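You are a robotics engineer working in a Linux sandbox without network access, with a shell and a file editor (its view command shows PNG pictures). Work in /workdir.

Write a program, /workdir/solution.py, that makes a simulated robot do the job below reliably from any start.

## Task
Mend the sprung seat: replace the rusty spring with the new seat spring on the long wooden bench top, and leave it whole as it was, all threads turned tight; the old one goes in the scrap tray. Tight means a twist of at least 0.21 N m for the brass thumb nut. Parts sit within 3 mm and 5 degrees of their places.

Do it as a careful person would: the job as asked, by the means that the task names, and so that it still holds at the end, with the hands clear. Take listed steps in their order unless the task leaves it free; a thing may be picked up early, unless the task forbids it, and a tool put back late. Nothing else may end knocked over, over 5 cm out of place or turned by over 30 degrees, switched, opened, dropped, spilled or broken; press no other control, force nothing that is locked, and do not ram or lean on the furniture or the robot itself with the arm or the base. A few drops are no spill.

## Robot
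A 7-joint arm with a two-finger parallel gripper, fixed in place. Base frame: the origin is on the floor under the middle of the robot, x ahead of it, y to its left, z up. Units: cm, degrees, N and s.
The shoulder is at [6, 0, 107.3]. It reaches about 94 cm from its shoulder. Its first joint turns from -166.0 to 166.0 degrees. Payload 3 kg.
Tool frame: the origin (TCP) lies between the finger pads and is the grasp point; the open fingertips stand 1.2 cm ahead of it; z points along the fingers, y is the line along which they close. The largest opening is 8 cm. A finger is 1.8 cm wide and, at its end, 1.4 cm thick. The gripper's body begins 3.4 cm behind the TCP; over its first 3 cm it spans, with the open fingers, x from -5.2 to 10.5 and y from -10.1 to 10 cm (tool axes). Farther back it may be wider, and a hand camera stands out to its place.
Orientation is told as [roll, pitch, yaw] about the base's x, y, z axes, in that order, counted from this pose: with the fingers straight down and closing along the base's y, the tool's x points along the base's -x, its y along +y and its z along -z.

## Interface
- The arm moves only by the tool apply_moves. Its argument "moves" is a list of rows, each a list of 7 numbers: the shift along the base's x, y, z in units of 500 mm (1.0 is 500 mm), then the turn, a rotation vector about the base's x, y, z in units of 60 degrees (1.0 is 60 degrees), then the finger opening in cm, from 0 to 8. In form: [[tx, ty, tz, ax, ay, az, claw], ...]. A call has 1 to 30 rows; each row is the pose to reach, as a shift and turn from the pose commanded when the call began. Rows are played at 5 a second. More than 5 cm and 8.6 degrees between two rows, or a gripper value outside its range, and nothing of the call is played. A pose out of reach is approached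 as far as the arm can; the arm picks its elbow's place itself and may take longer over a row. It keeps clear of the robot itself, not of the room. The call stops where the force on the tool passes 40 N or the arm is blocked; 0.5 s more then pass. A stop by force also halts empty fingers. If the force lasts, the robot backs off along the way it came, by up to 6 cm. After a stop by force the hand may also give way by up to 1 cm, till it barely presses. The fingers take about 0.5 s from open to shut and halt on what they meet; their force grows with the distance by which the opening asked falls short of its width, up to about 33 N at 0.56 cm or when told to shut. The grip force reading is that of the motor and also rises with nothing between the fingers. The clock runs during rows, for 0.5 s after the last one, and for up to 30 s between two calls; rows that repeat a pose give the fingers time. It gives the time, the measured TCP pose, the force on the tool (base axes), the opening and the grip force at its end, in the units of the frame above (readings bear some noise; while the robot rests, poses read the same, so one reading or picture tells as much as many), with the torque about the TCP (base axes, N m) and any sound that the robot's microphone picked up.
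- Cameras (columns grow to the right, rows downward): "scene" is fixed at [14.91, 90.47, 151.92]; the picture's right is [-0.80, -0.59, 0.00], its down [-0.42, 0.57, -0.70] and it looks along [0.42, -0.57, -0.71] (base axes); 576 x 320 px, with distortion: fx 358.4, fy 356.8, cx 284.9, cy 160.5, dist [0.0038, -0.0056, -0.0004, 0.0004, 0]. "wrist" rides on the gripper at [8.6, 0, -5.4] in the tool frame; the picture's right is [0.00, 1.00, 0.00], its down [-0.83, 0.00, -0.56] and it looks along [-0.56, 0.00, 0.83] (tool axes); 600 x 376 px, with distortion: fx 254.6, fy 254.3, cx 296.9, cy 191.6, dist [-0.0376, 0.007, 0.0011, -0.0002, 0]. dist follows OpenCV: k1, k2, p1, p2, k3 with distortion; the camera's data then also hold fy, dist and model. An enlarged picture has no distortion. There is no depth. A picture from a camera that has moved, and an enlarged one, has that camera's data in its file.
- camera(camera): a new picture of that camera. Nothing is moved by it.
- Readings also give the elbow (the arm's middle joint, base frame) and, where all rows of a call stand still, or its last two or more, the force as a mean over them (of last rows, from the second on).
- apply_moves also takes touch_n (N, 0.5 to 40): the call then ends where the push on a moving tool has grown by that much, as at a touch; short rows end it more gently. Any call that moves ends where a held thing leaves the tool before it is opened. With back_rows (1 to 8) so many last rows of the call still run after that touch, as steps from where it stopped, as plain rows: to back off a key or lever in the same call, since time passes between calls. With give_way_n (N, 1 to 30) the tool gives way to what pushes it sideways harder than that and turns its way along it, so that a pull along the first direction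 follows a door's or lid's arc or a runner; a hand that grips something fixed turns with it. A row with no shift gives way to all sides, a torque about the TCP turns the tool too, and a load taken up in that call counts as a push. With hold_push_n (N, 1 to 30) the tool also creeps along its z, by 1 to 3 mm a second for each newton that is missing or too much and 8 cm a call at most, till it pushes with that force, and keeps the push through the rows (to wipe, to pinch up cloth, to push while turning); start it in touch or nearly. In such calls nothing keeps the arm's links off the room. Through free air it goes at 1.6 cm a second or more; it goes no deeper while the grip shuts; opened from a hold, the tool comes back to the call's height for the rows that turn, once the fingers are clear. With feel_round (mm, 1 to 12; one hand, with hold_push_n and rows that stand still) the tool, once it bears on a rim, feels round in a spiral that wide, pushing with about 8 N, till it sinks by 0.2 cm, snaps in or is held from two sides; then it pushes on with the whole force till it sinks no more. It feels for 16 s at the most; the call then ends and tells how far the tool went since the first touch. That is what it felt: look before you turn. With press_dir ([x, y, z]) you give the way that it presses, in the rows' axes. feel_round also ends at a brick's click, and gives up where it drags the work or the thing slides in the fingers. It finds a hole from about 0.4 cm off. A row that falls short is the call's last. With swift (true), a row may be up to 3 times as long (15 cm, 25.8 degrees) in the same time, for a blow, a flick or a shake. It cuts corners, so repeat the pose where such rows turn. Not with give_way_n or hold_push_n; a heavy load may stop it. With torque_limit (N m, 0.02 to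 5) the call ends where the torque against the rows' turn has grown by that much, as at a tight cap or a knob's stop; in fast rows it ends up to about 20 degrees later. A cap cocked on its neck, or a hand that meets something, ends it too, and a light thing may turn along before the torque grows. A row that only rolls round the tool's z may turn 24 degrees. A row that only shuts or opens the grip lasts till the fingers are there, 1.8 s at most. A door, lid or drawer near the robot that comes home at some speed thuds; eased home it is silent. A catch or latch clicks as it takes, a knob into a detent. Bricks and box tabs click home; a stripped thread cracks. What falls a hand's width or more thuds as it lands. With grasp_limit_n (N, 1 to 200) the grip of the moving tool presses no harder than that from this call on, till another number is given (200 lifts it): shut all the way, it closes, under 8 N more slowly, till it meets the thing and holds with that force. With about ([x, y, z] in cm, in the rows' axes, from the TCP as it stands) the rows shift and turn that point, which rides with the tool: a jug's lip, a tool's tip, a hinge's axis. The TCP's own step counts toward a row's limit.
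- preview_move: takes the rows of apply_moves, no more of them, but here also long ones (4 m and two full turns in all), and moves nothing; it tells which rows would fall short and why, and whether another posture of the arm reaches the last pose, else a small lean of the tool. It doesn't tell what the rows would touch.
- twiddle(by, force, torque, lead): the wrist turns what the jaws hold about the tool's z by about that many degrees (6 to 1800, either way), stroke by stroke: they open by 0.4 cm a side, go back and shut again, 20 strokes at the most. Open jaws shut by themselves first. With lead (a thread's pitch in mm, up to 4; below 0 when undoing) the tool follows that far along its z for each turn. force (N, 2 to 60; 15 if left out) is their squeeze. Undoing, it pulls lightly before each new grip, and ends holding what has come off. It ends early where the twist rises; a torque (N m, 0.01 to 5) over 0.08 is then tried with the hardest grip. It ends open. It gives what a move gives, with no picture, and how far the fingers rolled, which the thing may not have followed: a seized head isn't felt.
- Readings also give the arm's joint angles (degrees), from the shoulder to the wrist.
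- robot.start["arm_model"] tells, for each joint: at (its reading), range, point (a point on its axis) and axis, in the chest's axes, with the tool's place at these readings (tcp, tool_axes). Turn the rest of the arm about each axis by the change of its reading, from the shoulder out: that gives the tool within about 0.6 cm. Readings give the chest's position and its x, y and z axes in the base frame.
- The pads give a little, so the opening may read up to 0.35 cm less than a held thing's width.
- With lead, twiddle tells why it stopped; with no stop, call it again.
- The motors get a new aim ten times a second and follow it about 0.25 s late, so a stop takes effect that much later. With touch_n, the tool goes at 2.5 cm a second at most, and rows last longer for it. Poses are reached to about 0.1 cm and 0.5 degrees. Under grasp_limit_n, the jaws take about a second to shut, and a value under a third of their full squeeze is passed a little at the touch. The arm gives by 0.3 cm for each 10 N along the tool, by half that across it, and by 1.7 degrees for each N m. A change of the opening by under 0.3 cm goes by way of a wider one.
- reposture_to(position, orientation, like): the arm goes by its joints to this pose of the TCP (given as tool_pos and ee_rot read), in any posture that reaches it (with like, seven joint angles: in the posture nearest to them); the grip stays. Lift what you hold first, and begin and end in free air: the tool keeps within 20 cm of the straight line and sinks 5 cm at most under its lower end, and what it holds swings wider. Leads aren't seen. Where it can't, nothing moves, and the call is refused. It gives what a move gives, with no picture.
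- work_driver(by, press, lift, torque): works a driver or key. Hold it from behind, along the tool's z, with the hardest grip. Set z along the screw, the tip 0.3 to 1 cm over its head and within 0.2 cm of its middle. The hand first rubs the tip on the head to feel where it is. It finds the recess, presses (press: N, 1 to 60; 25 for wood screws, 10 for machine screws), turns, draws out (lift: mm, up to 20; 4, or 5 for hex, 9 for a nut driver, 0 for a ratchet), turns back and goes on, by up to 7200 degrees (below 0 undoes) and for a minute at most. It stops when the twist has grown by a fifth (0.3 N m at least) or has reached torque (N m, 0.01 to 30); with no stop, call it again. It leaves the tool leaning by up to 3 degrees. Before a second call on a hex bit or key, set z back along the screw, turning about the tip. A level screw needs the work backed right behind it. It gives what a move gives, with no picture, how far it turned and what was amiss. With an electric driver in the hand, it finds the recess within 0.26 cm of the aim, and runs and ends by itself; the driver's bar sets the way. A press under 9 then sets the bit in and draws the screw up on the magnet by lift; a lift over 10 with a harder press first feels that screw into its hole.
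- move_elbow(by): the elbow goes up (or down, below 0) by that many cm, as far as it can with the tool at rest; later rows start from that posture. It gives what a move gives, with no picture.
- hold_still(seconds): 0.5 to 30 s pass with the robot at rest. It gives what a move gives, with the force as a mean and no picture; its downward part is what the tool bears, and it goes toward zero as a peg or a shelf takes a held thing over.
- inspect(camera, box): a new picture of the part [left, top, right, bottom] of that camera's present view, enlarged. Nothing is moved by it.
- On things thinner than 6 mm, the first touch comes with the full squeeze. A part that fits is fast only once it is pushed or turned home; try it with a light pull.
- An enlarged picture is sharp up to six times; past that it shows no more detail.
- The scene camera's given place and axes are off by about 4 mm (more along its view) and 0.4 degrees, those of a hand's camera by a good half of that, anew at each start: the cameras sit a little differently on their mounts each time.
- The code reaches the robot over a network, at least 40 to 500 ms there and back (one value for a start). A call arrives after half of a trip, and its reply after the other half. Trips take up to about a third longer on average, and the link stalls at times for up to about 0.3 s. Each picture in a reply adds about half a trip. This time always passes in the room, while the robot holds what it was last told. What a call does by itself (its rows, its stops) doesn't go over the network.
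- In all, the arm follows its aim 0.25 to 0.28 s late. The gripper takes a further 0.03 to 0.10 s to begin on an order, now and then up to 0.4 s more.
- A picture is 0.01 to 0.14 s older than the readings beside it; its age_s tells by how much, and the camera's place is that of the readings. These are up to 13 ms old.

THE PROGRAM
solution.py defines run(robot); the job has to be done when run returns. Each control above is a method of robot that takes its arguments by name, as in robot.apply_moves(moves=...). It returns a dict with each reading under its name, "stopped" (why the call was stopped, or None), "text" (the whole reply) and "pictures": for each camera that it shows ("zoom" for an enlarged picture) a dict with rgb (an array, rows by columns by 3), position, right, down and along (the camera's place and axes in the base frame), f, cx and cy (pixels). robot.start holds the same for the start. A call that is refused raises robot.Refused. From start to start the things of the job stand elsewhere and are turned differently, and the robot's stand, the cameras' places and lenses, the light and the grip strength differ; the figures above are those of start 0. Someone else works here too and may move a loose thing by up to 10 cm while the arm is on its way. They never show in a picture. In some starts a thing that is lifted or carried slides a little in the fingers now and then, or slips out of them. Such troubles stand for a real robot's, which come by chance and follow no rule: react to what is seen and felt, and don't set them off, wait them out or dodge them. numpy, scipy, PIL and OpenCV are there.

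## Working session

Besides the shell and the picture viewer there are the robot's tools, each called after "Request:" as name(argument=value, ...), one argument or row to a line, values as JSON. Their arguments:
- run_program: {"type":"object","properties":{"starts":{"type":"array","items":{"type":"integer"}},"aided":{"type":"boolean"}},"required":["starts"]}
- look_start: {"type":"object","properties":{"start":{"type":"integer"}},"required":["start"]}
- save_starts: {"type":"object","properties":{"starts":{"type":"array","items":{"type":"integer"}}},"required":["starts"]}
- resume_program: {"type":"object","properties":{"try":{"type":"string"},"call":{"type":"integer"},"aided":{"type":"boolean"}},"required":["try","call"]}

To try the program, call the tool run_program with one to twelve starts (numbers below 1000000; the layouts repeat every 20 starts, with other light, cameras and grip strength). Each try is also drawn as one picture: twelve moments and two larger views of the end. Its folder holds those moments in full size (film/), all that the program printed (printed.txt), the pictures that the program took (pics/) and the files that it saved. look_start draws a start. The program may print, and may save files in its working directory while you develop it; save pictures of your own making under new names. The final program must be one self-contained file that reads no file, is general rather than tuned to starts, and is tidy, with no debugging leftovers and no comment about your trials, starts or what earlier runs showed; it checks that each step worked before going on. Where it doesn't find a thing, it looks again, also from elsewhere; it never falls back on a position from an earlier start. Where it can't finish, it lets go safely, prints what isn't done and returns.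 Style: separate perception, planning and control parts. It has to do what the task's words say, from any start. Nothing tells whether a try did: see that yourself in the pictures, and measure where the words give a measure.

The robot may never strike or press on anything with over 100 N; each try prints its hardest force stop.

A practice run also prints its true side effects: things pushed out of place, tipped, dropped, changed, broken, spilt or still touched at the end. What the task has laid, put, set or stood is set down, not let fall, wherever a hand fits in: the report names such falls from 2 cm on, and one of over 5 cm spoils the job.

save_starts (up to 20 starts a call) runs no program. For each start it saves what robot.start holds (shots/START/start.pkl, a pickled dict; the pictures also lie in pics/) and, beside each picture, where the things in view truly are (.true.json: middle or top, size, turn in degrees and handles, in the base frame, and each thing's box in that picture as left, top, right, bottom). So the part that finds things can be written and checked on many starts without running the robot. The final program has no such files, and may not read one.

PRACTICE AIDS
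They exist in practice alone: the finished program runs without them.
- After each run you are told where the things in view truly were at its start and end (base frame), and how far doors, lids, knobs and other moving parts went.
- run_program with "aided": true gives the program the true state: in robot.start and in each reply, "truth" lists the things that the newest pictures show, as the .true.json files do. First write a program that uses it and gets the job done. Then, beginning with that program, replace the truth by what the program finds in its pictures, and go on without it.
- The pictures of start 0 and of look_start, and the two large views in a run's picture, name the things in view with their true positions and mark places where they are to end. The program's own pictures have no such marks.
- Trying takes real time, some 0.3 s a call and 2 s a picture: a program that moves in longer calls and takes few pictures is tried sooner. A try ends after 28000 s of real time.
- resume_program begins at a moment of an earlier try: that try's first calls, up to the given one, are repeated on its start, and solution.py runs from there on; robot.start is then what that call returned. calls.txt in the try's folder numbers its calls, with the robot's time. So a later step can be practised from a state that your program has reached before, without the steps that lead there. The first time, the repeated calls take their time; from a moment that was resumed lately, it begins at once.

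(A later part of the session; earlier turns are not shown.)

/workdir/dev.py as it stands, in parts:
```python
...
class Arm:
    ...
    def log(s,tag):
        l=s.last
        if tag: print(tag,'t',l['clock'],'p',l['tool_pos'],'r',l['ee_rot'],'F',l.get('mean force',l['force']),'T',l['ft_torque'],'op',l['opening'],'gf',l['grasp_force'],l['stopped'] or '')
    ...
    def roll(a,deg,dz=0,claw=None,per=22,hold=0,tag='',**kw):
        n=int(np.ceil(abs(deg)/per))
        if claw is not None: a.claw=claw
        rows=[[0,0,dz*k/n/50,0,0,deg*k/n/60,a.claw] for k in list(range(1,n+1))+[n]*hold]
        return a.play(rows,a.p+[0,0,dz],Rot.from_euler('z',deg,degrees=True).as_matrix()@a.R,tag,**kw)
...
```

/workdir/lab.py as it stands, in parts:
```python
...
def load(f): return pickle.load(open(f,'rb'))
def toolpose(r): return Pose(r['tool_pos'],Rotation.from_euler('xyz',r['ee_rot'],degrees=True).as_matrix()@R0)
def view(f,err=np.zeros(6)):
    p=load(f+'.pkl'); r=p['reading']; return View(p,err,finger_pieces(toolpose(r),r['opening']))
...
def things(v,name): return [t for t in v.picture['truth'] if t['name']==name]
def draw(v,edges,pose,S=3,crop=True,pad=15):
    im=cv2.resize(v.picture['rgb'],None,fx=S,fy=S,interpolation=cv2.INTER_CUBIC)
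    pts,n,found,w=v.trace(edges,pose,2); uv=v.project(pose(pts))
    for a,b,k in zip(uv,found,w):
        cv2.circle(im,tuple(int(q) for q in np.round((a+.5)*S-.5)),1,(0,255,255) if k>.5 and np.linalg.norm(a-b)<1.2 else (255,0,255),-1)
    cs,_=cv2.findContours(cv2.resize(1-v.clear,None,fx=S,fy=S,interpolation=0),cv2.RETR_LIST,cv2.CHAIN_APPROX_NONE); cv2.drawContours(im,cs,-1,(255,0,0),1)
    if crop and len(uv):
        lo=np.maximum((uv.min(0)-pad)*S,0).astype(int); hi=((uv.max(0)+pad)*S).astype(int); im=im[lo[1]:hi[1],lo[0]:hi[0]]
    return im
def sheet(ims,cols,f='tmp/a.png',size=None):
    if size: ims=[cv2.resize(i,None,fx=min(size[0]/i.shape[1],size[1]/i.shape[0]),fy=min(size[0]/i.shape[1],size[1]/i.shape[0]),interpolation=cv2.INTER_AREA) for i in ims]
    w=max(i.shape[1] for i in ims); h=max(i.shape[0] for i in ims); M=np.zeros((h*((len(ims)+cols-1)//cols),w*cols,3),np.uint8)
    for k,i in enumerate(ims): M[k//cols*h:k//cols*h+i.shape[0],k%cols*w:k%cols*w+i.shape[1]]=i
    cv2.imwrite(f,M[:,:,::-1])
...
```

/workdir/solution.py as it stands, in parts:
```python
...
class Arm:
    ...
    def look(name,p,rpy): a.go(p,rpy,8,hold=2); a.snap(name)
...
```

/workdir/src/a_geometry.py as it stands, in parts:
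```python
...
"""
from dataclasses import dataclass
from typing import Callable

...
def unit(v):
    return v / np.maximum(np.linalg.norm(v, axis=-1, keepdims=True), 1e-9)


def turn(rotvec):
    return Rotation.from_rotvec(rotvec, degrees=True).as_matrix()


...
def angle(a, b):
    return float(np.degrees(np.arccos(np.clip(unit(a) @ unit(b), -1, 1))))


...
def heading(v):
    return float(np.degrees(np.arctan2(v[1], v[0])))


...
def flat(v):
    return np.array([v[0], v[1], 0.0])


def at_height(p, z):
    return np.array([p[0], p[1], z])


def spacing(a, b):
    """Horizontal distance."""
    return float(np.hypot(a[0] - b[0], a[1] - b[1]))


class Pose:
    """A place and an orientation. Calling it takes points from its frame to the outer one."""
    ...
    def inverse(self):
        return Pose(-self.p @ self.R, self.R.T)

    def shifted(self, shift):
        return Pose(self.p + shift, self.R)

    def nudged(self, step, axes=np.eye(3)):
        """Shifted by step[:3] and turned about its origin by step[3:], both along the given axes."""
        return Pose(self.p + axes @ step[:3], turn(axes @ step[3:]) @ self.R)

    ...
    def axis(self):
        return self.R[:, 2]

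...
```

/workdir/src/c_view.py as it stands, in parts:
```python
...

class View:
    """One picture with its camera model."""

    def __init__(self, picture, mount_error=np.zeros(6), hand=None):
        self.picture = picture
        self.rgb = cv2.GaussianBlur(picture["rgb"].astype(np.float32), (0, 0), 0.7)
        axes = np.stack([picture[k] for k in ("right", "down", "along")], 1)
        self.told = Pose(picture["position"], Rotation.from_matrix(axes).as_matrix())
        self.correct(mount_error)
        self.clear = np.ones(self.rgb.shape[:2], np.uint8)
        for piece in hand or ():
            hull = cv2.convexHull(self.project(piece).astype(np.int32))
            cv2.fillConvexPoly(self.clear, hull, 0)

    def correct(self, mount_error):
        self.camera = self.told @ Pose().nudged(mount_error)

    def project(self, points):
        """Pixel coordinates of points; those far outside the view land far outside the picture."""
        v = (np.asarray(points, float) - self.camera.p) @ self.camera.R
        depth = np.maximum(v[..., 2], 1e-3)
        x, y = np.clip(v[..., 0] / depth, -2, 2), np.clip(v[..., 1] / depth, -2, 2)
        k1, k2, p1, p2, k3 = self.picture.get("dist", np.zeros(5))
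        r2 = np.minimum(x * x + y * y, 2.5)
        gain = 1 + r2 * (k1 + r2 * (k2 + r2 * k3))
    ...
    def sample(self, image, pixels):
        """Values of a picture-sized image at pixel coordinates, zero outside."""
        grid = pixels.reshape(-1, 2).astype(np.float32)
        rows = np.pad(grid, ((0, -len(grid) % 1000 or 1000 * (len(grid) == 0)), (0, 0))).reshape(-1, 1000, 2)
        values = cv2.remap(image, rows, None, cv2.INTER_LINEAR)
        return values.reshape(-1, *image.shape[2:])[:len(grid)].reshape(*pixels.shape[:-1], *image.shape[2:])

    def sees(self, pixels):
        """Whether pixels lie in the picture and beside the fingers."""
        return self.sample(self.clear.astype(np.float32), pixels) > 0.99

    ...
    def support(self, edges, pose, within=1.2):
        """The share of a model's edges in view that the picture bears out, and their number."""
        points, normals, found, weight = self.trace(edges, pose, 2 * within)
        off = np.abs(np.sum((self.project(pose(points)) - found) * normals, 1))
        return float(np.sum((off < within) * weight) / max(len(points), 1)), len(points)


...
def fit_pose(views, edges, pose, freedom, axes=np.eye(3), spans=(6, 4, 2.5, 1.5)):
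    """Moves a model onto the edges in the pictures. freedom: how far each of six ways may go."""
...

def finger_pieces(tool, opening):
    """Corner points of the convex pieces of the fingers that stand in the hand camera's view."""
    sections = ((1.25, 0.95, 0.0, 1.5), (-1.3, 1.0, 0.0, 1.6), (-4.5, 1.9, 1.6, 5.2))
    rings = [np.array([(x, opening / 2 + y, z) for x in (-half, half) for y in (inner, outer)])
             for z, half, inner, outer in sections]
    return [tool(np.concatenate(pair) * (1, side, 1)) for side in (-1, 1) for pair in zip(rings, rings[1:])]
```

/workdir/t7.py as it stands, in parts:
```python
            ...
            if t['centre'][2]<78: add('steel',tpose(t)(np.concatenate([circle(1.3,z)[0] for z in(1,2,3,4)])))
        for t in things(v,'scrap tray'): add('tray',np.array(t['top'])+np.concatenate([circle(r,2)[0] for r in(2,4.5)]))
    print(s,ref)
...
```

```bash
cd /workdir; sed -i "s/np.array(t\['top'\])+/at_height(t.get('top',t.get('centre')),74.4)+/" t7.py; python t7.py | sort -s -k1,1
```

```text
    bar    [-0.24 -0.21 -0.17] [0.29 0.36 0.42] [-0.98 -0.63 -0.19]
    bar    [-0.24 -0.21 -0.17] [0.29 0.35 0.41] [-0.96 -0.68 -0.32]
    bar    [-0.24 -0.2  -0.17] [0.27 0.34 0.4 ] [-1.1  -0.68 -0.23]
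    bar    [-0.25 -0.21 -0.18] [0.26 0.36 0.41] [-1.02 -0.66 -0.29]
    bar    [-0.24 -0.2  -0.17] [0.28 0.35 0.4 ] [-0.96 -0.66 -0.17]
    bar    [-0.24 -0.2  -0.17] [0.28 0.35 0.41] [-0.97 -0.67 -0.13]
    bar    [-0.24 -0.21 -0.18] [0.3  0.36 0.42] [-0.95 -0.63 -0.21]
    bar    [-0.24 -0.2  -0.17] [0.28 0.36 0.41] [-0.99 -0.69 -0.34]
    board  [-0.1  -0.05 -0.02] [-0.05  0.03  0.21] [-0.17  0.21  0.49]
    board  [-0.1  -0.05 -0.02] [-0.06  0.03  0.19] [-0.27  0.16  0.35]
    board  [-0.11 -0.05 -0.02] [-0.06  0.02  0.2 ] [-0.17  0.15  0.36]
    board  [-0.11 -0.05 -0.02] [-0.06  0.03  0.21] [-0.28  0.15  0.38]
    board  [-0.1  -0.05 -0.02] [-0.05  0.02  0.21] [-0.14  0.16  0.4 ]
    board  [-0.11 -0.05 -0.02] [-0.07  0.03  0.18] [-0.27  0.17  0.38]
    board  [-0.1  -0.05 -0.02] [-0.04  0.04  0.21] [-0.15  0.16  0.39]
    board  [-0.09 -0.05 -0.02] [-0.05  0.04  0.19] [-0.33  0.17  0.35]
    cush   [0.23 0.41 0.51] [0.2  0.32 0.39] [-1.12 -0.73 -0.39]
    cush   [0.19 0.39 0.52] [0.26 0.32 0.37] [-1.17 -0.81 -0.42]
    cush   [0.21 0.39 0.51] [0.25 0.31 0.36] [-1.1  -0.78 -0.47]
    cush   [0.25 0.41 0.51] [0.25 0.31 0.36] [-1.16 -0.85 -0.53]
    cush   [0.23 0.39 0.49] [0.27 0.32 0.36] [-0.99 -0.75 -0.55]
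    cush   [0.17 0.35 0.54] [0.24 0.34 0.4 ] [-1.08 -0.71 -0.27]
    cush   [0.25 0.39 0.47] [0.28 0.33 0.38] [-1.08 -0.77 -0.48]
    cush   [0.16 0.36 0.54] [0.27 0.34 0.41] [-1.06 -0.72 -0.24]
    nut    [-0.06  0.03  0.04] [-1.02 -0.88 -0.47] [-0.24 -0.05  0.87]
    nut    [-0.05  0.03  0.04] [-1.01 -0.85 -0.48] [-0.25 -0.06  0.76]
    nut    [-0.04  0.03  0.05] [-1.02 -0.88 -0.52] [-0.32 -0.13  0.77]
    nut    [-0.03  0.03  0.05] [-0.99 -0.83 -0.52] [-0.22 -0.06  0.69]
    nut    [-0.04  0.03  0.04] [-0.94 -0.83 -0.51] [-0.2  -0.08  0.82]
    nut    [-0.26  0.03  0.05] [-1.08 -0.88 -0.3 ] [-0.24  0.02  1.15]
    nut    [-0.04  0.03  0.04] [-0.94 -0.8  -0.45] [-0.21 -0.05  0.75]
    nut    [-0.12  0.03  0.05] [-1.04 -0.86 -0.38] [-0.25 -0.07  0.91]
    rust   [0.05 0.13 0.18] [0.07 0.19 0.24] [-1.11 -0.79 -0.55]
    rust   [0.05 0.12 0.18] [0.07 0.19 0.24] [-1.24 -0.84 -0.61]
    rust   [0.06 0.13 0.17] [0.04 0.17 0.23] [-1.18 -0.89 -0.61]
    rust   [0.06 0.14 0.2 ] [0.03 0.16 0.22] [-1.29 -1.   -0.76]
    rust   [0.05 0.13 0.18] [0.06 0.18 0.23] [-1.16 -0.85 -0.69]
    rust   [0.06 0.12 0.16] [0.08 0.18 0.23] [-1.02 -0.72 -0.52]
    rust   [0.05 0.12 0.18] [0.08 0.19 0.25] [-1.16 -0.89 -0.7 ]
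    rust   [0.05 0.13 0.18] [0.08 0.19 0.25] [-1.21 -0.78 -0.49]
    steel  [-0.27 -0.21 -0.14] [0.22 0.33 0.44] [-0.63 -0.08  0.57]
    steel  [-0.26 -0.21 -0.14] [0.25 0.33 0.43] [-0.66 -0.11  0.52]
    steel  [-0.26 -0.21 -0.1 ] [0.08 0.33 0.43] [-0.69 -0.16  0.53]
    steel  [-0.25 -0.2  -0.15] [0.24 0.31 0.41] [-0.54 -0.16  0.49]
    steel  [-0.26 -0.21 -0.15] [0.25 0.33 0.41] [-0.65 -0.05  0.49]
    steel  [-0.26 -0.21 -0.16] [0.25 0.33 0.43] [-0.53 -0.05  0.51]
    steel  [-0.25 -0.21 -0.17] [0.28 0.34 0.43] [-0.55 -0.06  0.47]
    steel  [-0.26 -0.21 -0.16] [0.26 0.33 0.43] [-0.6  -0.16  0.52]
    tray   [-0.12 -0.1   0.01] [-1.06 -0.32 -0.09] [-0.53  0.57  0.72]
    tray   [-0.1  -0.08  0.02] [-1.13 -0.58 -0.29] [-0.52  0.41  0.58]
    tray   [-0.09 -0.07  0.03] [-1.14 -0.59 -0.33] [-0.68  0.3   0.5 ]
    tray   [-0.09 -0.08  0.01] [-1.   -0.54 -0.33] [-0.37  0.5   0.64]
    tray   [-0.09 -0.07 -0.02] [-0.81 -0.52 -0.28] [-0.47  0.38  0.61]
    tray   [-0.1  -0.08  0.02] [-1.15 -0.58 -0.31] [-0.45  0.45  0.61]
    tray   [-0.12 -0.09  0.03] [-1.12 -0.29 -0.07] [-0.58  0.49  0.68]
    tray   [-0.12 -0.09  0.01] [-1.04 -0.42 -0.13] [-0.46  0.46  0.6 ]
    wood   [-0.09  0.    0.04] [-0.09 -0.03  0.22] [-0.33 -0.02  0.37]
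    wood   [-0.07  0.    0.04] [-0.1  -0.03  0.2 ] [-0.3  -0.06  0.38]
    wood   [-0.08  0.    0.04] [-0.1  -0.03  0.22] [-0.35 -0.07  0.32]
    wood   [-0.07  0.    0.04] [-0.1  -0.03  0.2 ] [-0.27 -0.03  0.37]
    wood   [-0.08  0.    0.03] [-0.09 -0.03  0.22] [-0.23 -0.    0.41]
    wood   [-0.08  0.    0.04] [-0.11 -0.03  0.21] [-0.28 -0.    0.47]
    wood   [-0.08  0.    0.04] [-0.08 -0.02  0.22] [-0.23 -0.02  0.33]
    wood   [-0.06  0.01  0.04] [-0.1  -0.03  0.19] [-0.35 -0.07  0.32]
0 [ 0.306 -0.521  4.394]
11 [ 0.31  -0.498  4.346]
17 [ 0.245 -0.445  4.459]
19 [ 0.301 -0.488  4.401]
2 [ 0.262 -0.438  4.43 ]
4 [ 0.309 -0.487  4.472]
5 [ 0.205 -0.402  4.358]
8 [ 0.255 -0.4    4.431]
```

```bash
cd /workdir; cp -r src src_old; cat > src/b_parts.py <<'E'
# ======================================================================================
# The parts: their sizes and colours, and the edges that each shows to an eye.
# A part's origin is the middle of its foot (the seat's: of its board's top), z is its axis,
# and x runs along the bar.
# ======================================================================================

STUD_X = 8.5            # the studs, from the middle of the seat
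STUD_TOP = 7.15         # heights over the seat's board
BAR_LEVEL = 5.0
NUT_LEVEL = 5.5
BOSS_TOP = 1.2
BOARD_LEVEL = 5.6       # the board's top over the bench
THREAD_PITCH = 0.125
THREAD_LENGTH = 0.75    # a loose nut rests on its stud this far over the bar
TRAY_FLOOR = 0.4

# Ranges of redness, blueness and lightness, as log ratios against the bench's wood.
ANY = (-9, 9)
WOOD = ((-0.135, 0.09), (-0.24, 0.3), ANY)
STEEL = ((-9, -0.125), (0.15, 9), ANY)
BLACK = ((-9, -0.125), (0.15, 9), (-9, 0.25))
RUST = ((0.045, 0.25), (0.05, 9), (-9, -0.1))
MAROON = ((0.17, 9), (0.12, 9), ANY)
BRASS = ((-0.3, 0.15), (-9, -0.3), ANY)
YELLOW = ((-0.3, 0.15), (-9, -0.18), ANY)


def circle(radius, z, count=32):
    """Points and outward normals of a circle round the z axis."""
    a = np.linspace(0, 2 * np.pi, count, endpoint=False)
    normals = np.stack([np.cos(a), np.sin(a), 0 * a], 1)
    return normals * radius + Z * z, normals


def rounded_box(half_x, half_y, radius, z, step=0.7):
    """Points and outward normals of a rectangle with round corners."""
    a, b = half_x - radius, half_y - radius
    sides = [((half_x, y), (1, 0)) for y in np.arange(step / 2, b, step)]
    sides += [((x, half_y), (0, 1)) for x in np.arange(step / 2, a, step)]
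    sides += [((a + radius * np.cos(t), b + radius * np.sin(t)), (np.cos(t), np.sin(t)))
              for t in np.linspace(0, np.pi / 2, int(1.5 * radius / step) + 2)[1:-1]]
    quarter = np.array(sides, float)
    whole = np.concatenate([quarter * s for s in ((1, 1), (-1, 1), (-1, -1), (1, -1))])
    points, normals = np.pad(whole, ((0, 0), (0, 0), (0, 1))).transpose(1, 0, 2)
    return points + Z * z, normals


def cylinder(radius, bottom, top, x=0.0):
    return np.concatenate([circle(radius, z, 16)[0] for z in (bottom, top)]) + X * x


def slab(half_x, half_y, radius, bottom, top):
    return np.concatenate([rounded_box(half_x, half_y, radius, z, 2.5)[0] for z in (bottom, top)])


def lattice(xs, ys, zs):
    return np.array([(x, y, z) for x in xs for y in ys for z in zs], float)


def rim(outline, eye=None, near=True):
    """An outline as an edge (points, tangents): whole, or its side near to or far from the eye."""
    points, normals = outline
    keep = slice(None)
    if eye is not None:
        facing = np.sum(unit(eye - points) * normals, 1)
        keep = facing > 0.05 if near else facing < -0.02
    return points[keep], np.cross(Z, normals[keep])


def flanks(radius, heights, eye):
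    """The two lines along which a cylinder's side meets the background."""
    toward, away = unit(flat(eye)), max(np.linalg.norm(flat(eye)), 1.05 * radius)
    along, across = radius ** 2 / away, radius * np.sqrt(1 - (radius / away) ** 2)
    points = np.array([toward * along + np.cross(Z, toward) * across * s + Z * z
                       for s in (-1, 1) for z in heights])
    return points, np.tile(Z, (len(points), 1))


def joined(*edges):
    return tuple(np.concatenate(column) for column in zip(*edges))


def placed(edges, offset, eye):
    points, tangents = edges(eye - offset)
    return points + offset, tangents


def nut_edges(eye):
    face, back = (1.8, 0.4) if eye[2] > 1.1 else (0.4, 1.8)
    return joined(rim(circle(1.5, face, 40)), rim(circle(0.44, 1.8 if face > back else 0.0, 20)),
                  rim(circle(1.53, back, 40), eye), flanks(1.58, (0.7, 1.1, 1.5), eye))


def spring_edges(eye):
    face, back = (4.68, 0.32) if eye[2] > 2.5 else (0.32, 4.68)
    return joined(rim(circle(1.82, face), eye, near=False), rim(circle(1.17, face)),
                  rim(circle(1.82, back), eye), flanks(1.82, np.linspace(0.5, 4.5, 12), eye))


def bar_outline(eye):
    return joined(rim(rounded_box(11.8, 2.18, 0.05, 0.5, 0.5), eye, near=False),
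                  rim(rounded_box(11.8, 2.18, 0.05, 0.0, 0.5), eye),
                  rim(circle(1.23, 3.2)), rim(circle(1.66, 3.1), eye, near=False))


def bar_edges(eye):
    holes = [placed(lambda _: rim(circle(0.46, 0.5, 16)), X * x, eye) for x in (-STUD_X, STUD_X)]
    return joined(bar_outline(eye), *holes)


def board_edges(eye):
    return joined(rim(rounded_box(15, 10, 4.25, 0.0), eye, near=False),
                  rim(rounded_box(15, 10, 4.25, -0.85), eye))


def whole_seat_edges(eye):
    nuts = [placed(nut_edges, np.array([x, 0, NUT_LEVEL]), eye) for x in (-STUD_X, STUD_X)]
    return joined(board_edges(eye), placed(bar_outline, Z * BAR_LEVEL, eye), *nuts)


def tray_edges(eye):
    return joined(rim(rounded_box(6.5, 5.5, 1.0, 2.5), eye, near=False), rim(rounded_box(6.5, 5.5, 1.0, 0.0), eye))


@dataclass(frozen=True, eq=False)
class Kind:
    name: str
    colour: tuple
    edges: Callable
    body: np.ndarray        # corner points of the convex shape that has the colour
    blocks: tuple = ()      # the convex blocks that it is built of, where the body isn't all
    period: int = 0         # the turn about z after which it looks the same; 0 if it is round
    width: float = 0.0      # between the pads
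    grip: float = 0.0       # the TCP's height over its foot

    @property
    def middle(self):
        return self.body.mean(0)

    @property
    def solids(self):
        return self.blocks or (self.body,)


PLATE = lattice((-11.8, -4, 4, 11.8), (-2.2, 2.2), (0, 0.5))
TRAY_WALLS = [lattice((-6.5, 6.5), (5.2 * s, 5.5 * s), (0, 2.5)) for s in (-1, 1)] + \
             [lattice((6.2 * s, 6.5 * s), (-5.5, 5.5), (0, 2.5)) for s in (-1, 1)]
SEAT_POSTS = [cylinder(radius, 0, top, x) for radius, top in ((1.85, BAR_LEVEL), (0.4, STUD_TOP))
              for x in (-STUD_X, STUD_X)]

NUT = Kind("brass thumb nut", BRASS, nut_edges, cylinder(1.57, 0, 1.8), width=3.15, grip=1.5)
NEW_SPRING = Kind("new seat spring", STEEL, spring_edges, cylinder(1.85, 0, 5), width=3.65, grip=4.3)
RUSTY_SPRING = replace(NEW_SPRING, name="rusty spring", colour=RUST)
BAR = Kind("mounting bar", BLACK, bar_edges, PLATE, (PLATE, cylinder(1.65, 0, 3.2)), 180, width=3.3, grip=2.1)
TRAY = Kind("scrap tray", YELLOW, tray_edges, slab(6.5, 5.5, 1.0, 0, 2.5),
            (slab(6.5, 5.5, 1.0, 0, TRAY_FLOOR), *TRAY_WALLS), 180)
SEAT = Kind("sprung seat", MAROON, board_edges, slab(16.4, 11.4, 5.5, -4.0, -1.8),
            (slab(16.5, 11.5, 5.5, -BOARD_LEVEL, -0.9), slab(15, 10, 4.25, -0.85, 0),
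             cylinder(1.0, 0, BOSS_TOP), *SEAT_POSTS), 180)


@dataclass(eq=False)
class Thing:
    kind: Kind
    pose: Pose

    @property
    def middle(self):
        return self.pose(self.kind.middle)


E
sed -i 's/^from dataclasses import dataclass$/from dataclasses import dataclass, replace/' src/a_geometry.py
python - <<'E'
s=open('/workdir/src/c_view.py').read()
s=s.replace('''class View:
    """One picture with its camera model."""

    def __init__(self, picture, mount_error=np.zeros(6), hand=None):
        self.picture = picture
        self.rgb = cv2.GaussianBlur(picture["rgb"].astype(np.float32), (0, 0), 0.7)
        axes = np.stack([picture[k] for k in ("right", "down", "along")], 1)
        self.told = Pose(picture["position"], Rotation.from_matrix(axes).as_matrix())
        self.correct(mount_error)
        self.clear = np.ones(self.rgb.shape[:2], np.uint8)
        for piece in hand or ():
            hull = cv2.convexHull(self.project(piece).astype(np.int32))
            cv2.fillConvexPoly(self.clear, hull, 0)

    def correct(self, mount_error):
        self.camera = self.told @ Pose().nudged(mount_error)
''','''def camera_pose(picture):
    axes = np.stack([picture[k] for k in ("right", "down", "along")], 1)
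    return Pose(picture["position"], Rotation.from_matrix(axes).as_matrix())


class View:
    """One picture of the hand camera, with its camera model."""

    def __init__(self, picture, tool, opening, mount_error, wood=None):
        self.picture, self.tool = picture, tool
        self.rgb = cv2.GaussianBlur(picture["rgb"].astype(np.float32), (0, 0), 0.7)
        red, green, blue = np.log(self.rgb + 4).transpose(2, 0, 1)
        self.tint = np.stack([red - green, blue - green, green], -1)
        self.wood = np.median(self.tint[::4, ::4], (0, 1)) if wood is None else wood
        self.told = camera_pose(picture)
        self.correct(mount_error)
        self.clear = np.ones(self.rgb.shape[:2], np.float32)
        for piece in finger_pieces(opening):
            self.hide(tool(piece))

    def correct(self, mount_error):
        self.camera = self.told @ Pose().nudged(mount_error)

    def hide(self, points):
        """Leaves out the part of the picture that a convex block covers."""
        cv2.fillConvexPoly(self.clear, cv2.convexHull(self.project(points).round().astype(np.int32)), 0)

    def mask(self, colour):
        """How much each pixel has a colour, from 0 to 1."""
        low, high = np.array(colour).T + self.wood
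        depth = np.minimum(self.tint - low, high - self.tint) / (0.05, 0.1, 0.3)
        return np.clip(depth + 0.5, 0, 1).prod(-1).astype(np.float32)

    def rays(self, pixels):
        """The directions in which pixels look."""
        lens = self.picture
        matrix = np.array([[lens["f"], 0, lens["cx"]], [0, lens.get("fy", lens["f"]), lens["cy"]], [0, 0, 1]])
        plane = cv2.undistortPoints(pixels[:, None], matrix, np.array(lens.get("dist", np.zeros(5))))[:, 0]
        return np.pad(plane, ((0, 0), (0, 1)), constant_values=1) @ self.camera.R.T
''')
s=s.replace('self.sample(self.clear.astype(np.float32), pixels)','self.sample(self.clear, pixels)')
i=s.index('def finger_pieces')
s=s[:i]+'''def finger_pieces(opening):
    """Corner points, in the tool frame, of the convex pieces of the fingers that the camera sees."""
    sections = ((1.25, 0.95, 0.0, 1.5), (-1.3, 1.0, 0.0, 1.6), (-4.5, 1.9, 1.6, 5.2))
    rings = [lattice((-half, half), (opening / 2 + inner, opening / 2 + outer), (z,))
             for z, half, inner, outer in sections]
    return [np.concatenate(pair) * (1, side, 1) for side in (-1, 1) for pair in zip(rings, rings[1:])]


'''
open('/workdir/src/c_view.py','w').write(s)
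E
cat > src/d_find.py <<'E'
def outline_match(view, mask, kind, attitude, spots):
    """For a thing at each of many spots: how far its colour ends at its outline, up to 1."""
    body = kind.body @ attitude.T
    sight = unit(spots + body.mean(0) - view.camera.p)
    across = unit(np.cross(sight, view.camera.R[:, 1]))[:, None]
    up = np.cross(sight[:, None], across)
    a = np.linspace(0, 2 * np.pi, 20, endpoint=False)[None, :, None]
    corners = spots[:, None] + body[np.argmax((np.cos(a) * across + np.sin(a) * up) @ body.T, 2)]
    normals = np.cos(a + np.pi / 20) * across + np.sin(a + np.pi / 20) * up
    sides = np.roll(corners, -1, 1) - corners
    lengths = np.linalg.norm(np.cross(sides, sight[:, None]), axis=2)
    margin = 0.3 + 0.015 * np.ptp(kind.body[:, 0])
    contrast, seen = 0, 0
    for share in (1 / 6, 1 / 2, 5 / 6):
        inner, outer = (view.project(corners + share * sides + m * normals) for m in (-margin, margin))
        weight = lengths * view.sees(inner) * view.sees(outer)
        contrast = contrast + np.sum(weight * (view.sample(mask, inner) - view.sample(mask, outer)), 1)
        seen = seen + weight.sum(1)
    return contrast / np.maximum(seen, 0.7 * 3 * lengths.sum(1))


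def backing(views, edges, pose):
    """The share of a model's edges that the pictures bear out."""
    shares, counts = np.array([view.support(edges, pose) for view in views]).T
    return float(shares @ counts / max(counts.sum(), 0.4 * len(edges(Z * 30)[0])))


def likeness(views, kind, pose):
    """How well the pictures show a thing at a pose, by colour and by edges, up to 1."""
    colour = [outline_match(view, view.mask(kind.colour), kind, pose.R, pose.p[None])[0] for view in views]
    return (max(colour) + backing(views, kind.edges, pose)) / 2


def refine(views, kind, pose, spans=(6, 4, 2.5, 1.5)):
    """Fits a thing that stands or lies on a level surface."""
    yaw = 8 if kind.period or 45 < pose.tilt < 135 else 0
    return fit_pose(views, kind.edges, pose, (0.6, 0.6, 0, 0, 0, yaw), spans=spans)


def attitudes(kind, fallen):
    """The ways in which a thing may rest."""
    if kind.period:
        return [turn(Z * yaw) for yaw in np.arange(0, kind.period, 5)]
    return [np.eye(3)] + [turn(Z * yaw) @ turn(Y * 90) for yaw in range(0, 180, 20) if fallen]


def search(view, kind, ground, near, radius, fallen=False):
    """Poses, the likeliest first, at which a picture may show a thing resting on the ground."""
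    mask, size = view.mask(kind.colour), np.ptp(kind.body[:, 0])
    steps = np.arange(-radius, radius, 0.35 + 0.02 * size)
    cells = np.stack(np.meshgrid(steps, steps, [0.0]), -1).reshape(-1, 3)
    cells = cells[np.linalg.norm(cells, axis=1) < radius] + flat(near)
    cells[:, 2] = ground(cells)
    probes = kind.body[::len(kind.body) // 10] - kind.middle
    probes -= 0.5 * unit(probes)
    found = []
    for attitude in attitudes(kind, fallen):
        lowest = min((block @ attitude.T)[:, 2].min() for block in kind.solids)
        spots = cells - flat(attitude @ kind.middle) - Z * lowest
        inside = view.project(spots[:, None] + (probes + kind.middle) @ attitude.T)
        spots = spots[view.sample(mask, inside).mean(1) > 0.35]
        if len(spots):
            match = outline_match(view, mask, kind, attitude, spots)
            found += [(match[i], Pose(spots[i], attitude)) for i in np.argsort(-match)[:40] if match[i] > 0.3]
    poses = []
    for _, pose in sorted(found, key=lambda entry: -entry[0]):
        alike = [other for other in poses if spacing(pose(kind.middle), other(kind.middle)) < 0.5 * size]
        if len(poses) < 8 and all(angle(pose.axis, other.axis) > 30 for other in alike):
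            poses.append(pose)
    return poses


def spot_seat(view):
    """The whole seat, from two brass nuts at the studs' distance with the cushion round them."""
    _, _, stats, centres = cv2.connectedComponentsWithStats((view.mask(BRASS) > 0.5).astype(np.uint8))
    blobs = [i for i in np.argsort(-stats[:, cv2.CC_STAT_AREA])[:25] if i and stats[i, cv2.CC_STAT_AREA] > 20]
    if len(blobs) < 2:
        return None
    cushion, guesses = view.mask(MAROON), []
    for a, b in combinations([ray / -ray[2] for ray in view.rays(centres[blobs]) if ray[2] < -0.2], 2):
        depth = 2 * STUD_X / np.linalg.norm(a - b)
        pose = Pose(view.camera.p + depth * (a + b) / 2 - Z * (NUT_LEVEL + 1), turn(Z * heading(a - b)))
        if 10 < depth < 70:
            guesses.append((outline_match(view, cushion, SEAT, pose.R, pose.p[None])[0], pose))
    for match, pose in sorted(guesses, key=lambda entry: -entry[0])[:3]:
        pose = fit_pose([view], whole_seat_edges, pose, (1, 1, 1, 0, 0, 3))
        if match > 0.2 and backing([view], whole_seat_edges, pose) > 0.5:
            return pose
    return None


def edge_match(view, edges, pose, shifts):
    """For a model at each of many shifts: how strong the picture's edges are along its own."""
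    points, tangents = edges(pose.inverse()(view.camera.p))
    along = unit(view.project(pose(points + 0.02 * tangents)) - view.project(pose(points)))
    pixels, across = view.project(pose(points) + shifts[:, None]), 1.5 * along[:, ::-1] * (1, -1)
    a, b = view.sample(view.rgb, pixels + across), view.sample(view.rgb, pixels - across)
    contrast = np.linalg.norm(a - b, axis=2) / ((a + b).mean(2) / 2 + 25)
    seen = view.sees(pixels + across) & view.sees(pixels - across)
    return np.sum(np.tanh(contrast / 0.35) * seen, 1) / np.maximum(seen.sum(1), 0.6 * len(points))


def see_in_hand(view, kind, expected, slid=False):
    """A held thing's pose in the tool frame and how well the picture backs it.

    It can only move between the pads. With slid, it is sought well away from where it was.
    """
    tool, seeds = view.tool, [view.tool @ expected]
    if slid:
        shifts = lattice(np.arange(-1.6, 1.7, 0.1), (0,), np.arange(-1.0, 2.3, 0.1)) @ tool.R.T
        for degrees in range(-40, 41, 8):
            pose = tool @ Pose(R=turn(Y * degrees)) @ expected
            match = edge_match(view, kind.edges, pose, shifts)
            seeds += [pose.shifted(shifts[np.argmax(match)])]
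    freedom = (0.4, 0.05, 0.4, 0.5, 4, 3 if kind.period else 0.5)
    fits = [fit_pose([view], kind.edges, seed, freedom, tool.R, (5, 3, 2, 2)) for seed in seeds]
    shares = [view.support(kind.edges, fit, 1.6)[0] for fit in fits]
    return tool.inverse() @ fits[np.argmax(shares)], max(shares)


class Terrain:
    """The height of whatever stands round the seat, on a grid."""

    CELL, SPAN = 0.5, 70
    LEVELS = (30, 22, 16, 12, 9, 7, 5.5, 4, 3, 2, 1, 0)

    def __init__(self, centre, bench):
        steps = np.arange(-self.SPAN, self.SPAN, self.CELL)
        self.bench = bench
        self.cells = np.stack(np.meshgrid(steps, steps, [0.0], indexing="ij"), -1)[:, :, 0] + at_height(centre, bench)
        self.clutter = np.full(self.cells.shape[:2], float(self.LEVELS[0]), np.float32)
        self.seen = np.zeros(self.clutter.shape, bool)

    def carve(self, view):
        """Wherever the camera sees bare wood, the space in front of it is empty."""
        wood = cv2.erode((view.mask(WOOD) > 0.5) * view.clear, np.ones((3, 3)))
        _, labels, stats, _ = cv2.connectedComponentsWithStats(wood.astype(np.uint8))
        wood *= stats[labels, cv2.CC_STAT_AREA] > 0.03 * wood.size
        for level in self.LEVELS:
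            pixels = view.project(self.cells + Z * level)
            self.clutter[(view.sample(wood, pixels) > 0.5) & (self.clutter > level)] = level
        self.seen |= view.sees(pixels)

    def index(self, points):
        steps = np.rint((np.asarray(points)[..., :2] - self.cells[0, 0, :2]) / self.CELL)
        return np.clip(steps, 0, len(self.cells) - 1).astype(np.int32)

    def stamp(self, thing):
        """A thing's heights over the bench."""
        heights = np.zeros_like(self.clutter)
        for points in sorted(map(thing.pose, thing.kind.solids), key=lambda block: block[:, 2].max()):
            cv2.fillConvexPoly(heights, cv2.convexHull(self.index(points)[:, ::-1].copy()),
                               points[:, 2].max() - self.bench)
        return heights

    def explain(self, thing):
        """Takes a known thing out of the clutter."""
        self.clutter[ndimage.distance_transform_edt(self.stamp(thing) <= 0) < 2.0 / self.CELL] = 0

    def ground(self, things, margin=0.0, clutter=True):
        """A function that gives the height under points, with everything widened by a margin."""
        heights = np.max([self.clutter * self.seen * clutter] + [self.stamp(thing) for thing in things], 0)
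        size = 2 * int(round(margin / self.CELL)) + 1
        heights = self.bench + cv2.dilate(heights, cv2.getStructuringElement(cv2.MORPH_ELLIPSE, (size, size)))
        return lambda points: heights[tuple(np.moveaxis(self.index(points), -1, 0))]

    def room(self, things):
        """A function that gives how far points lie from anything but bare bench."""
        bare = np.max([self.clutter] + [self.stamp(thing) for thing in things], 0) <= 0
        distances = ndimage.distance_transform_edt(bare) * self.CELL
        return lambda points: distances[tuple(np.moveaxis(self.index(points), -1, 0))]


E
sed -i 's/^from typing import Callable/from itertools import combinations\nfrom typing import Callable/' src/a_geometry.py
sed -i 's/\[a-c\]_/[a-e]_/; s/return View(p,err,finger_pieces(toolpose(r),r\[.opening.\]))/return View(p,toolpose(r),r["opening"],err,wood)/; s/def view(f,err=np.zeros(6)):/def view(f,err=np.zeros(6),wood=None):/; s/cv2.resize(1-v.clear,/cv2.resize((1-v.clear).astype(np.uint8),/' lab.py
cat > t8.py <<'E'
from lab import *
cal=load('tmp/cal.pkl'); ims=[]
for s in (0,2,4,5,8,11,17,19):
    seat=Pose(cal[s][1],cal[s][2]); line=[]
    for n in 'sv0 sv1 sv2 sv3'.split():
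        v=view(f'runs/015_start{s}/{n}'); t0=time.time(); p=spot_seat(v)
        line.append('None' if p is None else f'{(p.p-seat.p).round(1)} {backing([v],whole_seat_edges,p):.2f}')
    print(s,*line)
    wood=view(f'runs/015_start{s}/sv1').wood
    vs=[view(f'runs/015_start{s}/{n}',cal[s][0],wood) for n in 'sv0 sv1 c0 c1 c2 c3 c4 c6 sv2 sv3'.split()]
    T=Terrain(seat.p,seat.p[2]-5.6); t0=time.time()
    for v in vs: T.carve(v)
    S=Thing(SEAT,seat); T.explain(S); t1=time.time()
    g=T.ground([S],clutter=False); out=[]
    for kind,name,ks in((NEW_SPRING,'seat spring',(0,8,9)),(TRAY,'scrap tray',(0,8,9)),(SEAT,'sprung seat',(1,2))):
        for k in ks:
            v=vs[k]; t0=time.time()
            tr=[t for t in things(v,name) if name!='seat spring' or t['centre'][2]<78]
            c=search(v,kind,g if kind is not SEAT else T.ground([],clutter=False),seat.p,50 if kind is not SEAT else 13); t2=time.time()
            c=[refine([v],kind,p) for p in c]
            txt=' '.join(f"{likeness([v],kind,p):.2f}"+(f"*({spacing(p.p,tr[0].get('centre',tr[0].get('top'))):.2f})" if tr and spacing(p.p,tr[0].get('centre',tr[0].get('top')))<2 else '') for p in c)
            out.append(f'{kind.name[:4]}{k}{"" if tr else "-"}[{t2-t0:.1f}s] {txt}')
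    print('   ',' | '.join(out))
    h=T.ground([S])(T.cells)-T.bench; im=cv2.applyColorMap(np.uint8(np.sqrt(h/30)*255),cv2.COLORMAP_JET)[:,:,::-1].copy(); im[~T.seen]=60
    ims.append(cv2.resize(im[::-1,::-1],None,fx=1.5,fy=1.5,interpolation=0))
sheet(ims,4)
E
python t8.py
```

```text
0 [ 0.1  0.2 -0.1] 0.82 None None None
    new 0[0.3s] 0.60*(1.19) 0.30 0.39 0.37 0.33 0.25 0.37 0.55*(0.57) | new 8[0.2s] 0.69*(0.13) 0.45 0.39 0.35 0.33 0.47 0.34 0.32 | new 9[0.2s] 0.35 0.41 0.32 0.24 0.24 0.27 0.26 0.31 | scra0[0.7s] 0.49*(1.06) | scra8[0.5s] 0.23 | scra9[0.7s] 0.64*(0.52) | spru1[0.0s]  | spru2[0.0s] 0.28
2 [ 0.4  0.1 -0.1] 0.77 None None None
    new 0[0.3s] 0.75*(0.11) 0.48 0.34 0.41*(1.86) 0.32 0.21 0.30 0.31 | new 8[0.1s] 0.75*(0.14) 0.65 0.35 0.41 0.26 0.17 | new 9[0.2s] 0.37 0.39 0.28 0.28 0.22 0.27 0.29 0.24 | scra0[0.8s] 0.59*(1.06) | scra8[0.6s] 0.21 | scra9[0.7s] 0.59*(1.31) | spru1[0.0s]  | spru2[0.0s] 
4 [0.  0.1 0.1] 0.81 None None None
    new 0[0.2s] 0.92*(0.05) 0.42*(1.49) 0.36 0.34 0.37 0.38 0.21 0.27 | new 8[0.1s] 0.86*(0.10) 0.45 0.26 0.29 0.28 0.24 0.29 0.28 | new 9[0.1s] 0.39 0.33 0.23 0.19 0.30 0.30 0.30 0.24 | scra0[0.7s] 0.41*(0.97) | scra8[0.5s]  | scra9[0.7s] 0.50*(1.23) | spru1[0.0s] 0.29*(1.11) | spru2[0.0s] 
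5 [ 0.1 -0.1 -0.2] 0.78 [ 0.1 -0.  -0.3] 0.76 None None
    new 0[0.2s] 0.71*(0.24) 0.50 0.37 0.29 0.35 0.29 0.33 | new 8[0.1s] 0.61 0.74*(0.19) 0.40 0.46 0.31 0.31 0.27 | new 9[0.2s] 0.41 0.34 0.27 0.29 0.20 0.29 0.23 0.29 | scra0[0.7s] 0.69*(0.82) | scra8[0.5s]  | scra9[0.7s] 0.65*(0.40) | spru1[0.0s]  | spru2[0.0s] 
8 [-0.2  0.1  0.1] 0.75 None None None
    new 0[0.2s] 0.81*(0.18) 0.36 0.33 0.34 0.34 0.33 0.36 0.35 | new 8[0.1s] 0.82*(0.06) 0.34 0.44 0.24 0.26 0.24 0.26 0.36 | new 9[0.1s] 0.38 0.42 0.19 0.33 0.25 0.27 0.32 0.30 | scra0[0.7s] 0.50*(1.27) | scra8[0.5s]  | scra9[0.7s] 0.46*(1.39) | spru1[0.0s]  | spru2[0.0s] 
11 [ 0.1 -0.1 -0.2] 0.74 None None None
    new 0[0.2s] 0.80*(0.14) 0.43 0.45 0.29 0.29 0.21 0.23 | new 8[0.1s] 0.86*(0.09) 0.55 0.20 0.25 0.20 0.25 0.36 0.41 | new 9[0.2s] 0.39 0.26 0.26 0.32 0.27 0.27 0.26 0.32 | scra0[0.7s] 0.60*(0.49) | scra8[0.6s] 0.33 | scra9[0.7s] 0.59*(0.44) | spru1[0.0s]  | spru2[0.0s] 
17 [ 0.4 -0.1 -0.1] 0.78 None None None
    new 0[0.2s] 0.70*(0.28) 0.39 0.34 0.39 0.32 0.16 | new 8[0.1s] 0.80*(0.25) 0.42 0.28 0.29 0.39 0.31 0.25 0.32 | new 9[0.1s] 0.30 0.41 0.27 0.21 0.35 0.24 | scra0[0.7s] 0.66*(0.46) | scra8[0.5s]  | scra9[0.7s] 0.76*(0.18) | spru1[0.0s]  | spru2[0.0s] 
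19 [-0.1 -0.3 -0.2] 0.72 None None None
    new 0[0.2s] 0.76*(0.10) 0.44 0.31 0.30 0.34 0.34 0.27 0.29 | new 8[0.1s] 0.77*(0.10) 0.24 0.43 0.27 0.27 0.27 0.29 0.35 | new 9[0.2s] 0.46 0.39 0.30 0.35 0.26 0.29 0.34 0.26 | scra0[0.7s] 0.70*(0.69) 0.30 | scra8[0.5s]  | scra9[0.7s] 0.65*(0.58) | spru1[0.0s]  | spru2[0.0s] 
```

View /workdir/tmp/a.png

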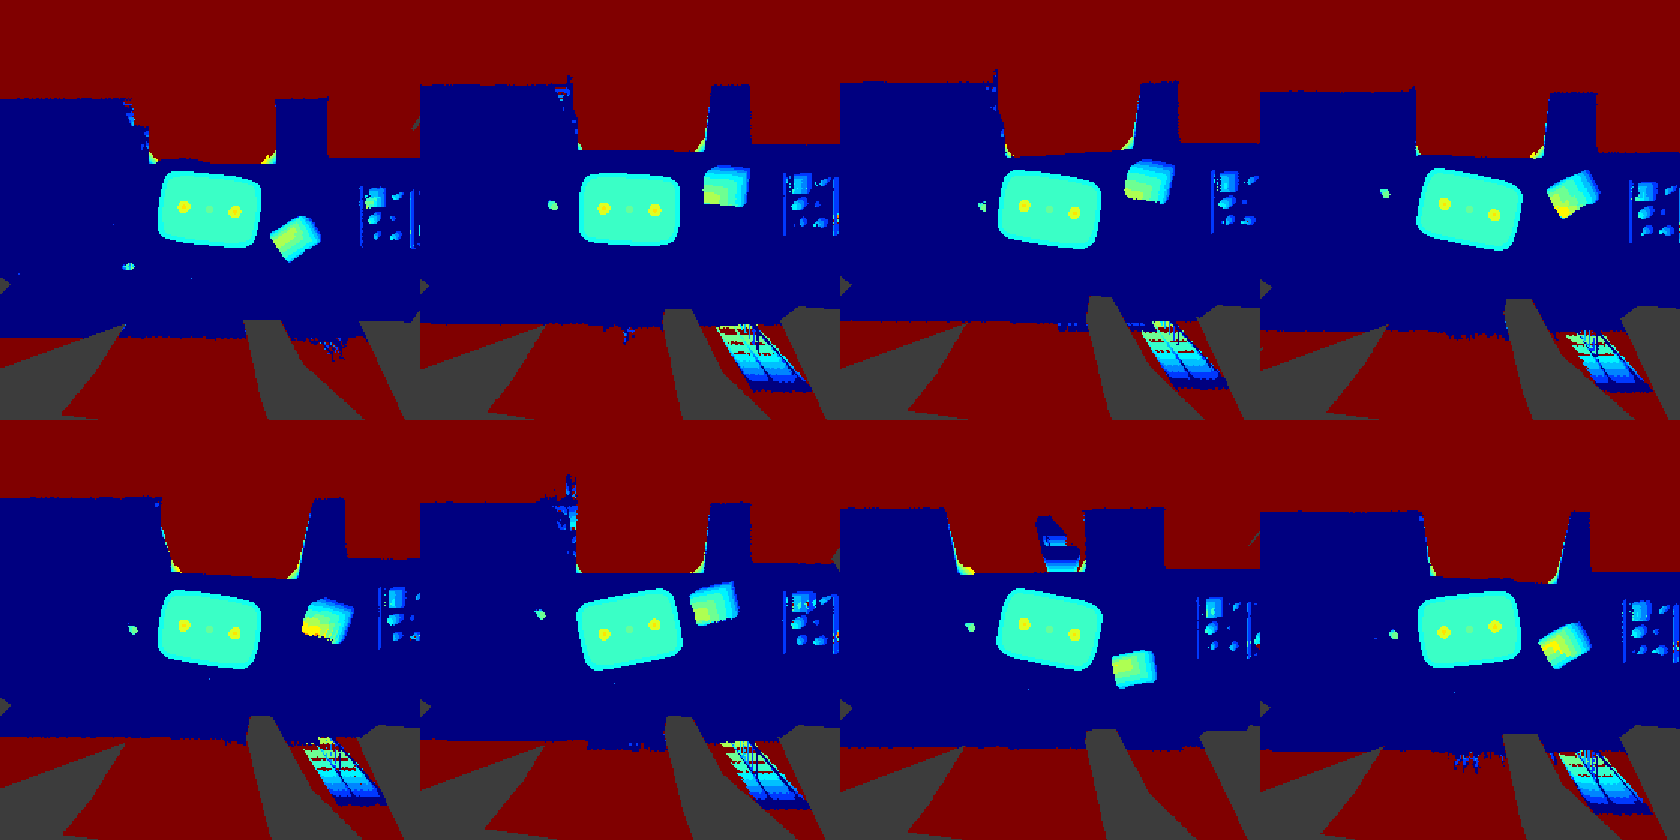

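```bash
cd /workdir; cat > t9.py <<'E'
from lab import *
cal=load('tmp/cal.pkl'); ims=[]
for s in (0,2,4,8,17,19):
    wood=view(f'runs/015_start{s}/sv1').wood
    v=view(f'runs/015_start{s}/sv3',cal[s][0],wood); t=things(v,'scrap tray')[0]; print(t)
    ims.append(draw(v,tray_edges,Pose(at_height(t.get('top',t.get('centre')),74),turn(Z*t['yaw'])),4,pad=25))
for s,n in ((2,'sv0'),(2,'sv1'),(2,'c4'),(8,'sv0'),(8,'sv1'),(8,'c4')):
    wood=view(f'runs/015_start{s}/sv1').wood
    v=view(f'runs/015_start{s}/{n}',cal[s][0],wood); t=things(v,'tension spring')[0]; u,w=v.project(t['centre']).astype(int)
    a=v.picture['rgb'][max(w-15,0):w+15,u-15:u+15]; m=(v.mask(WOOD)[max(w-15,0):w+15,u-15:u+15,None]*[255,255,255]).astype(np.uint8)
    ims.append(cv2.resize(np.hstack([a,m]),None,fx=8,fy=8,interpolation=0))
sheet(ims,3,size=(480,360))
E
python t9.py
```

```text
{'name': 'scrap tray', 'top': [57.7, 11.8, 74.4], 'size': [12.4, 10.4], 'yaw': -57.0}
{'name': 'scrap tray', 'top': [69.7, -20.3, 74.4], 'size': [12.4, 10.4], 'yaw': -95.0}
{'name': 'scrap tray', 'top': [65.5, -8.8, 74.4], 'size': [12.4, 10.4], 'yaw': -101.0}
{'name': 'scrap tray', 'top': [58.0, -12.1, 74.4], 'size': [12.4, 10.4], 'yaw': -108.0}
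{'name': 'scrap tray', 'top': [51.0, 11.1, 74.4], 'size': [12.4, 10.4], 'yaw': -79.0}
{'name': 'scrap tray', 'top': [59.7, -20.1, 74.4], 'size': [12.4, 10.4], 'yaw': -59.0}
```

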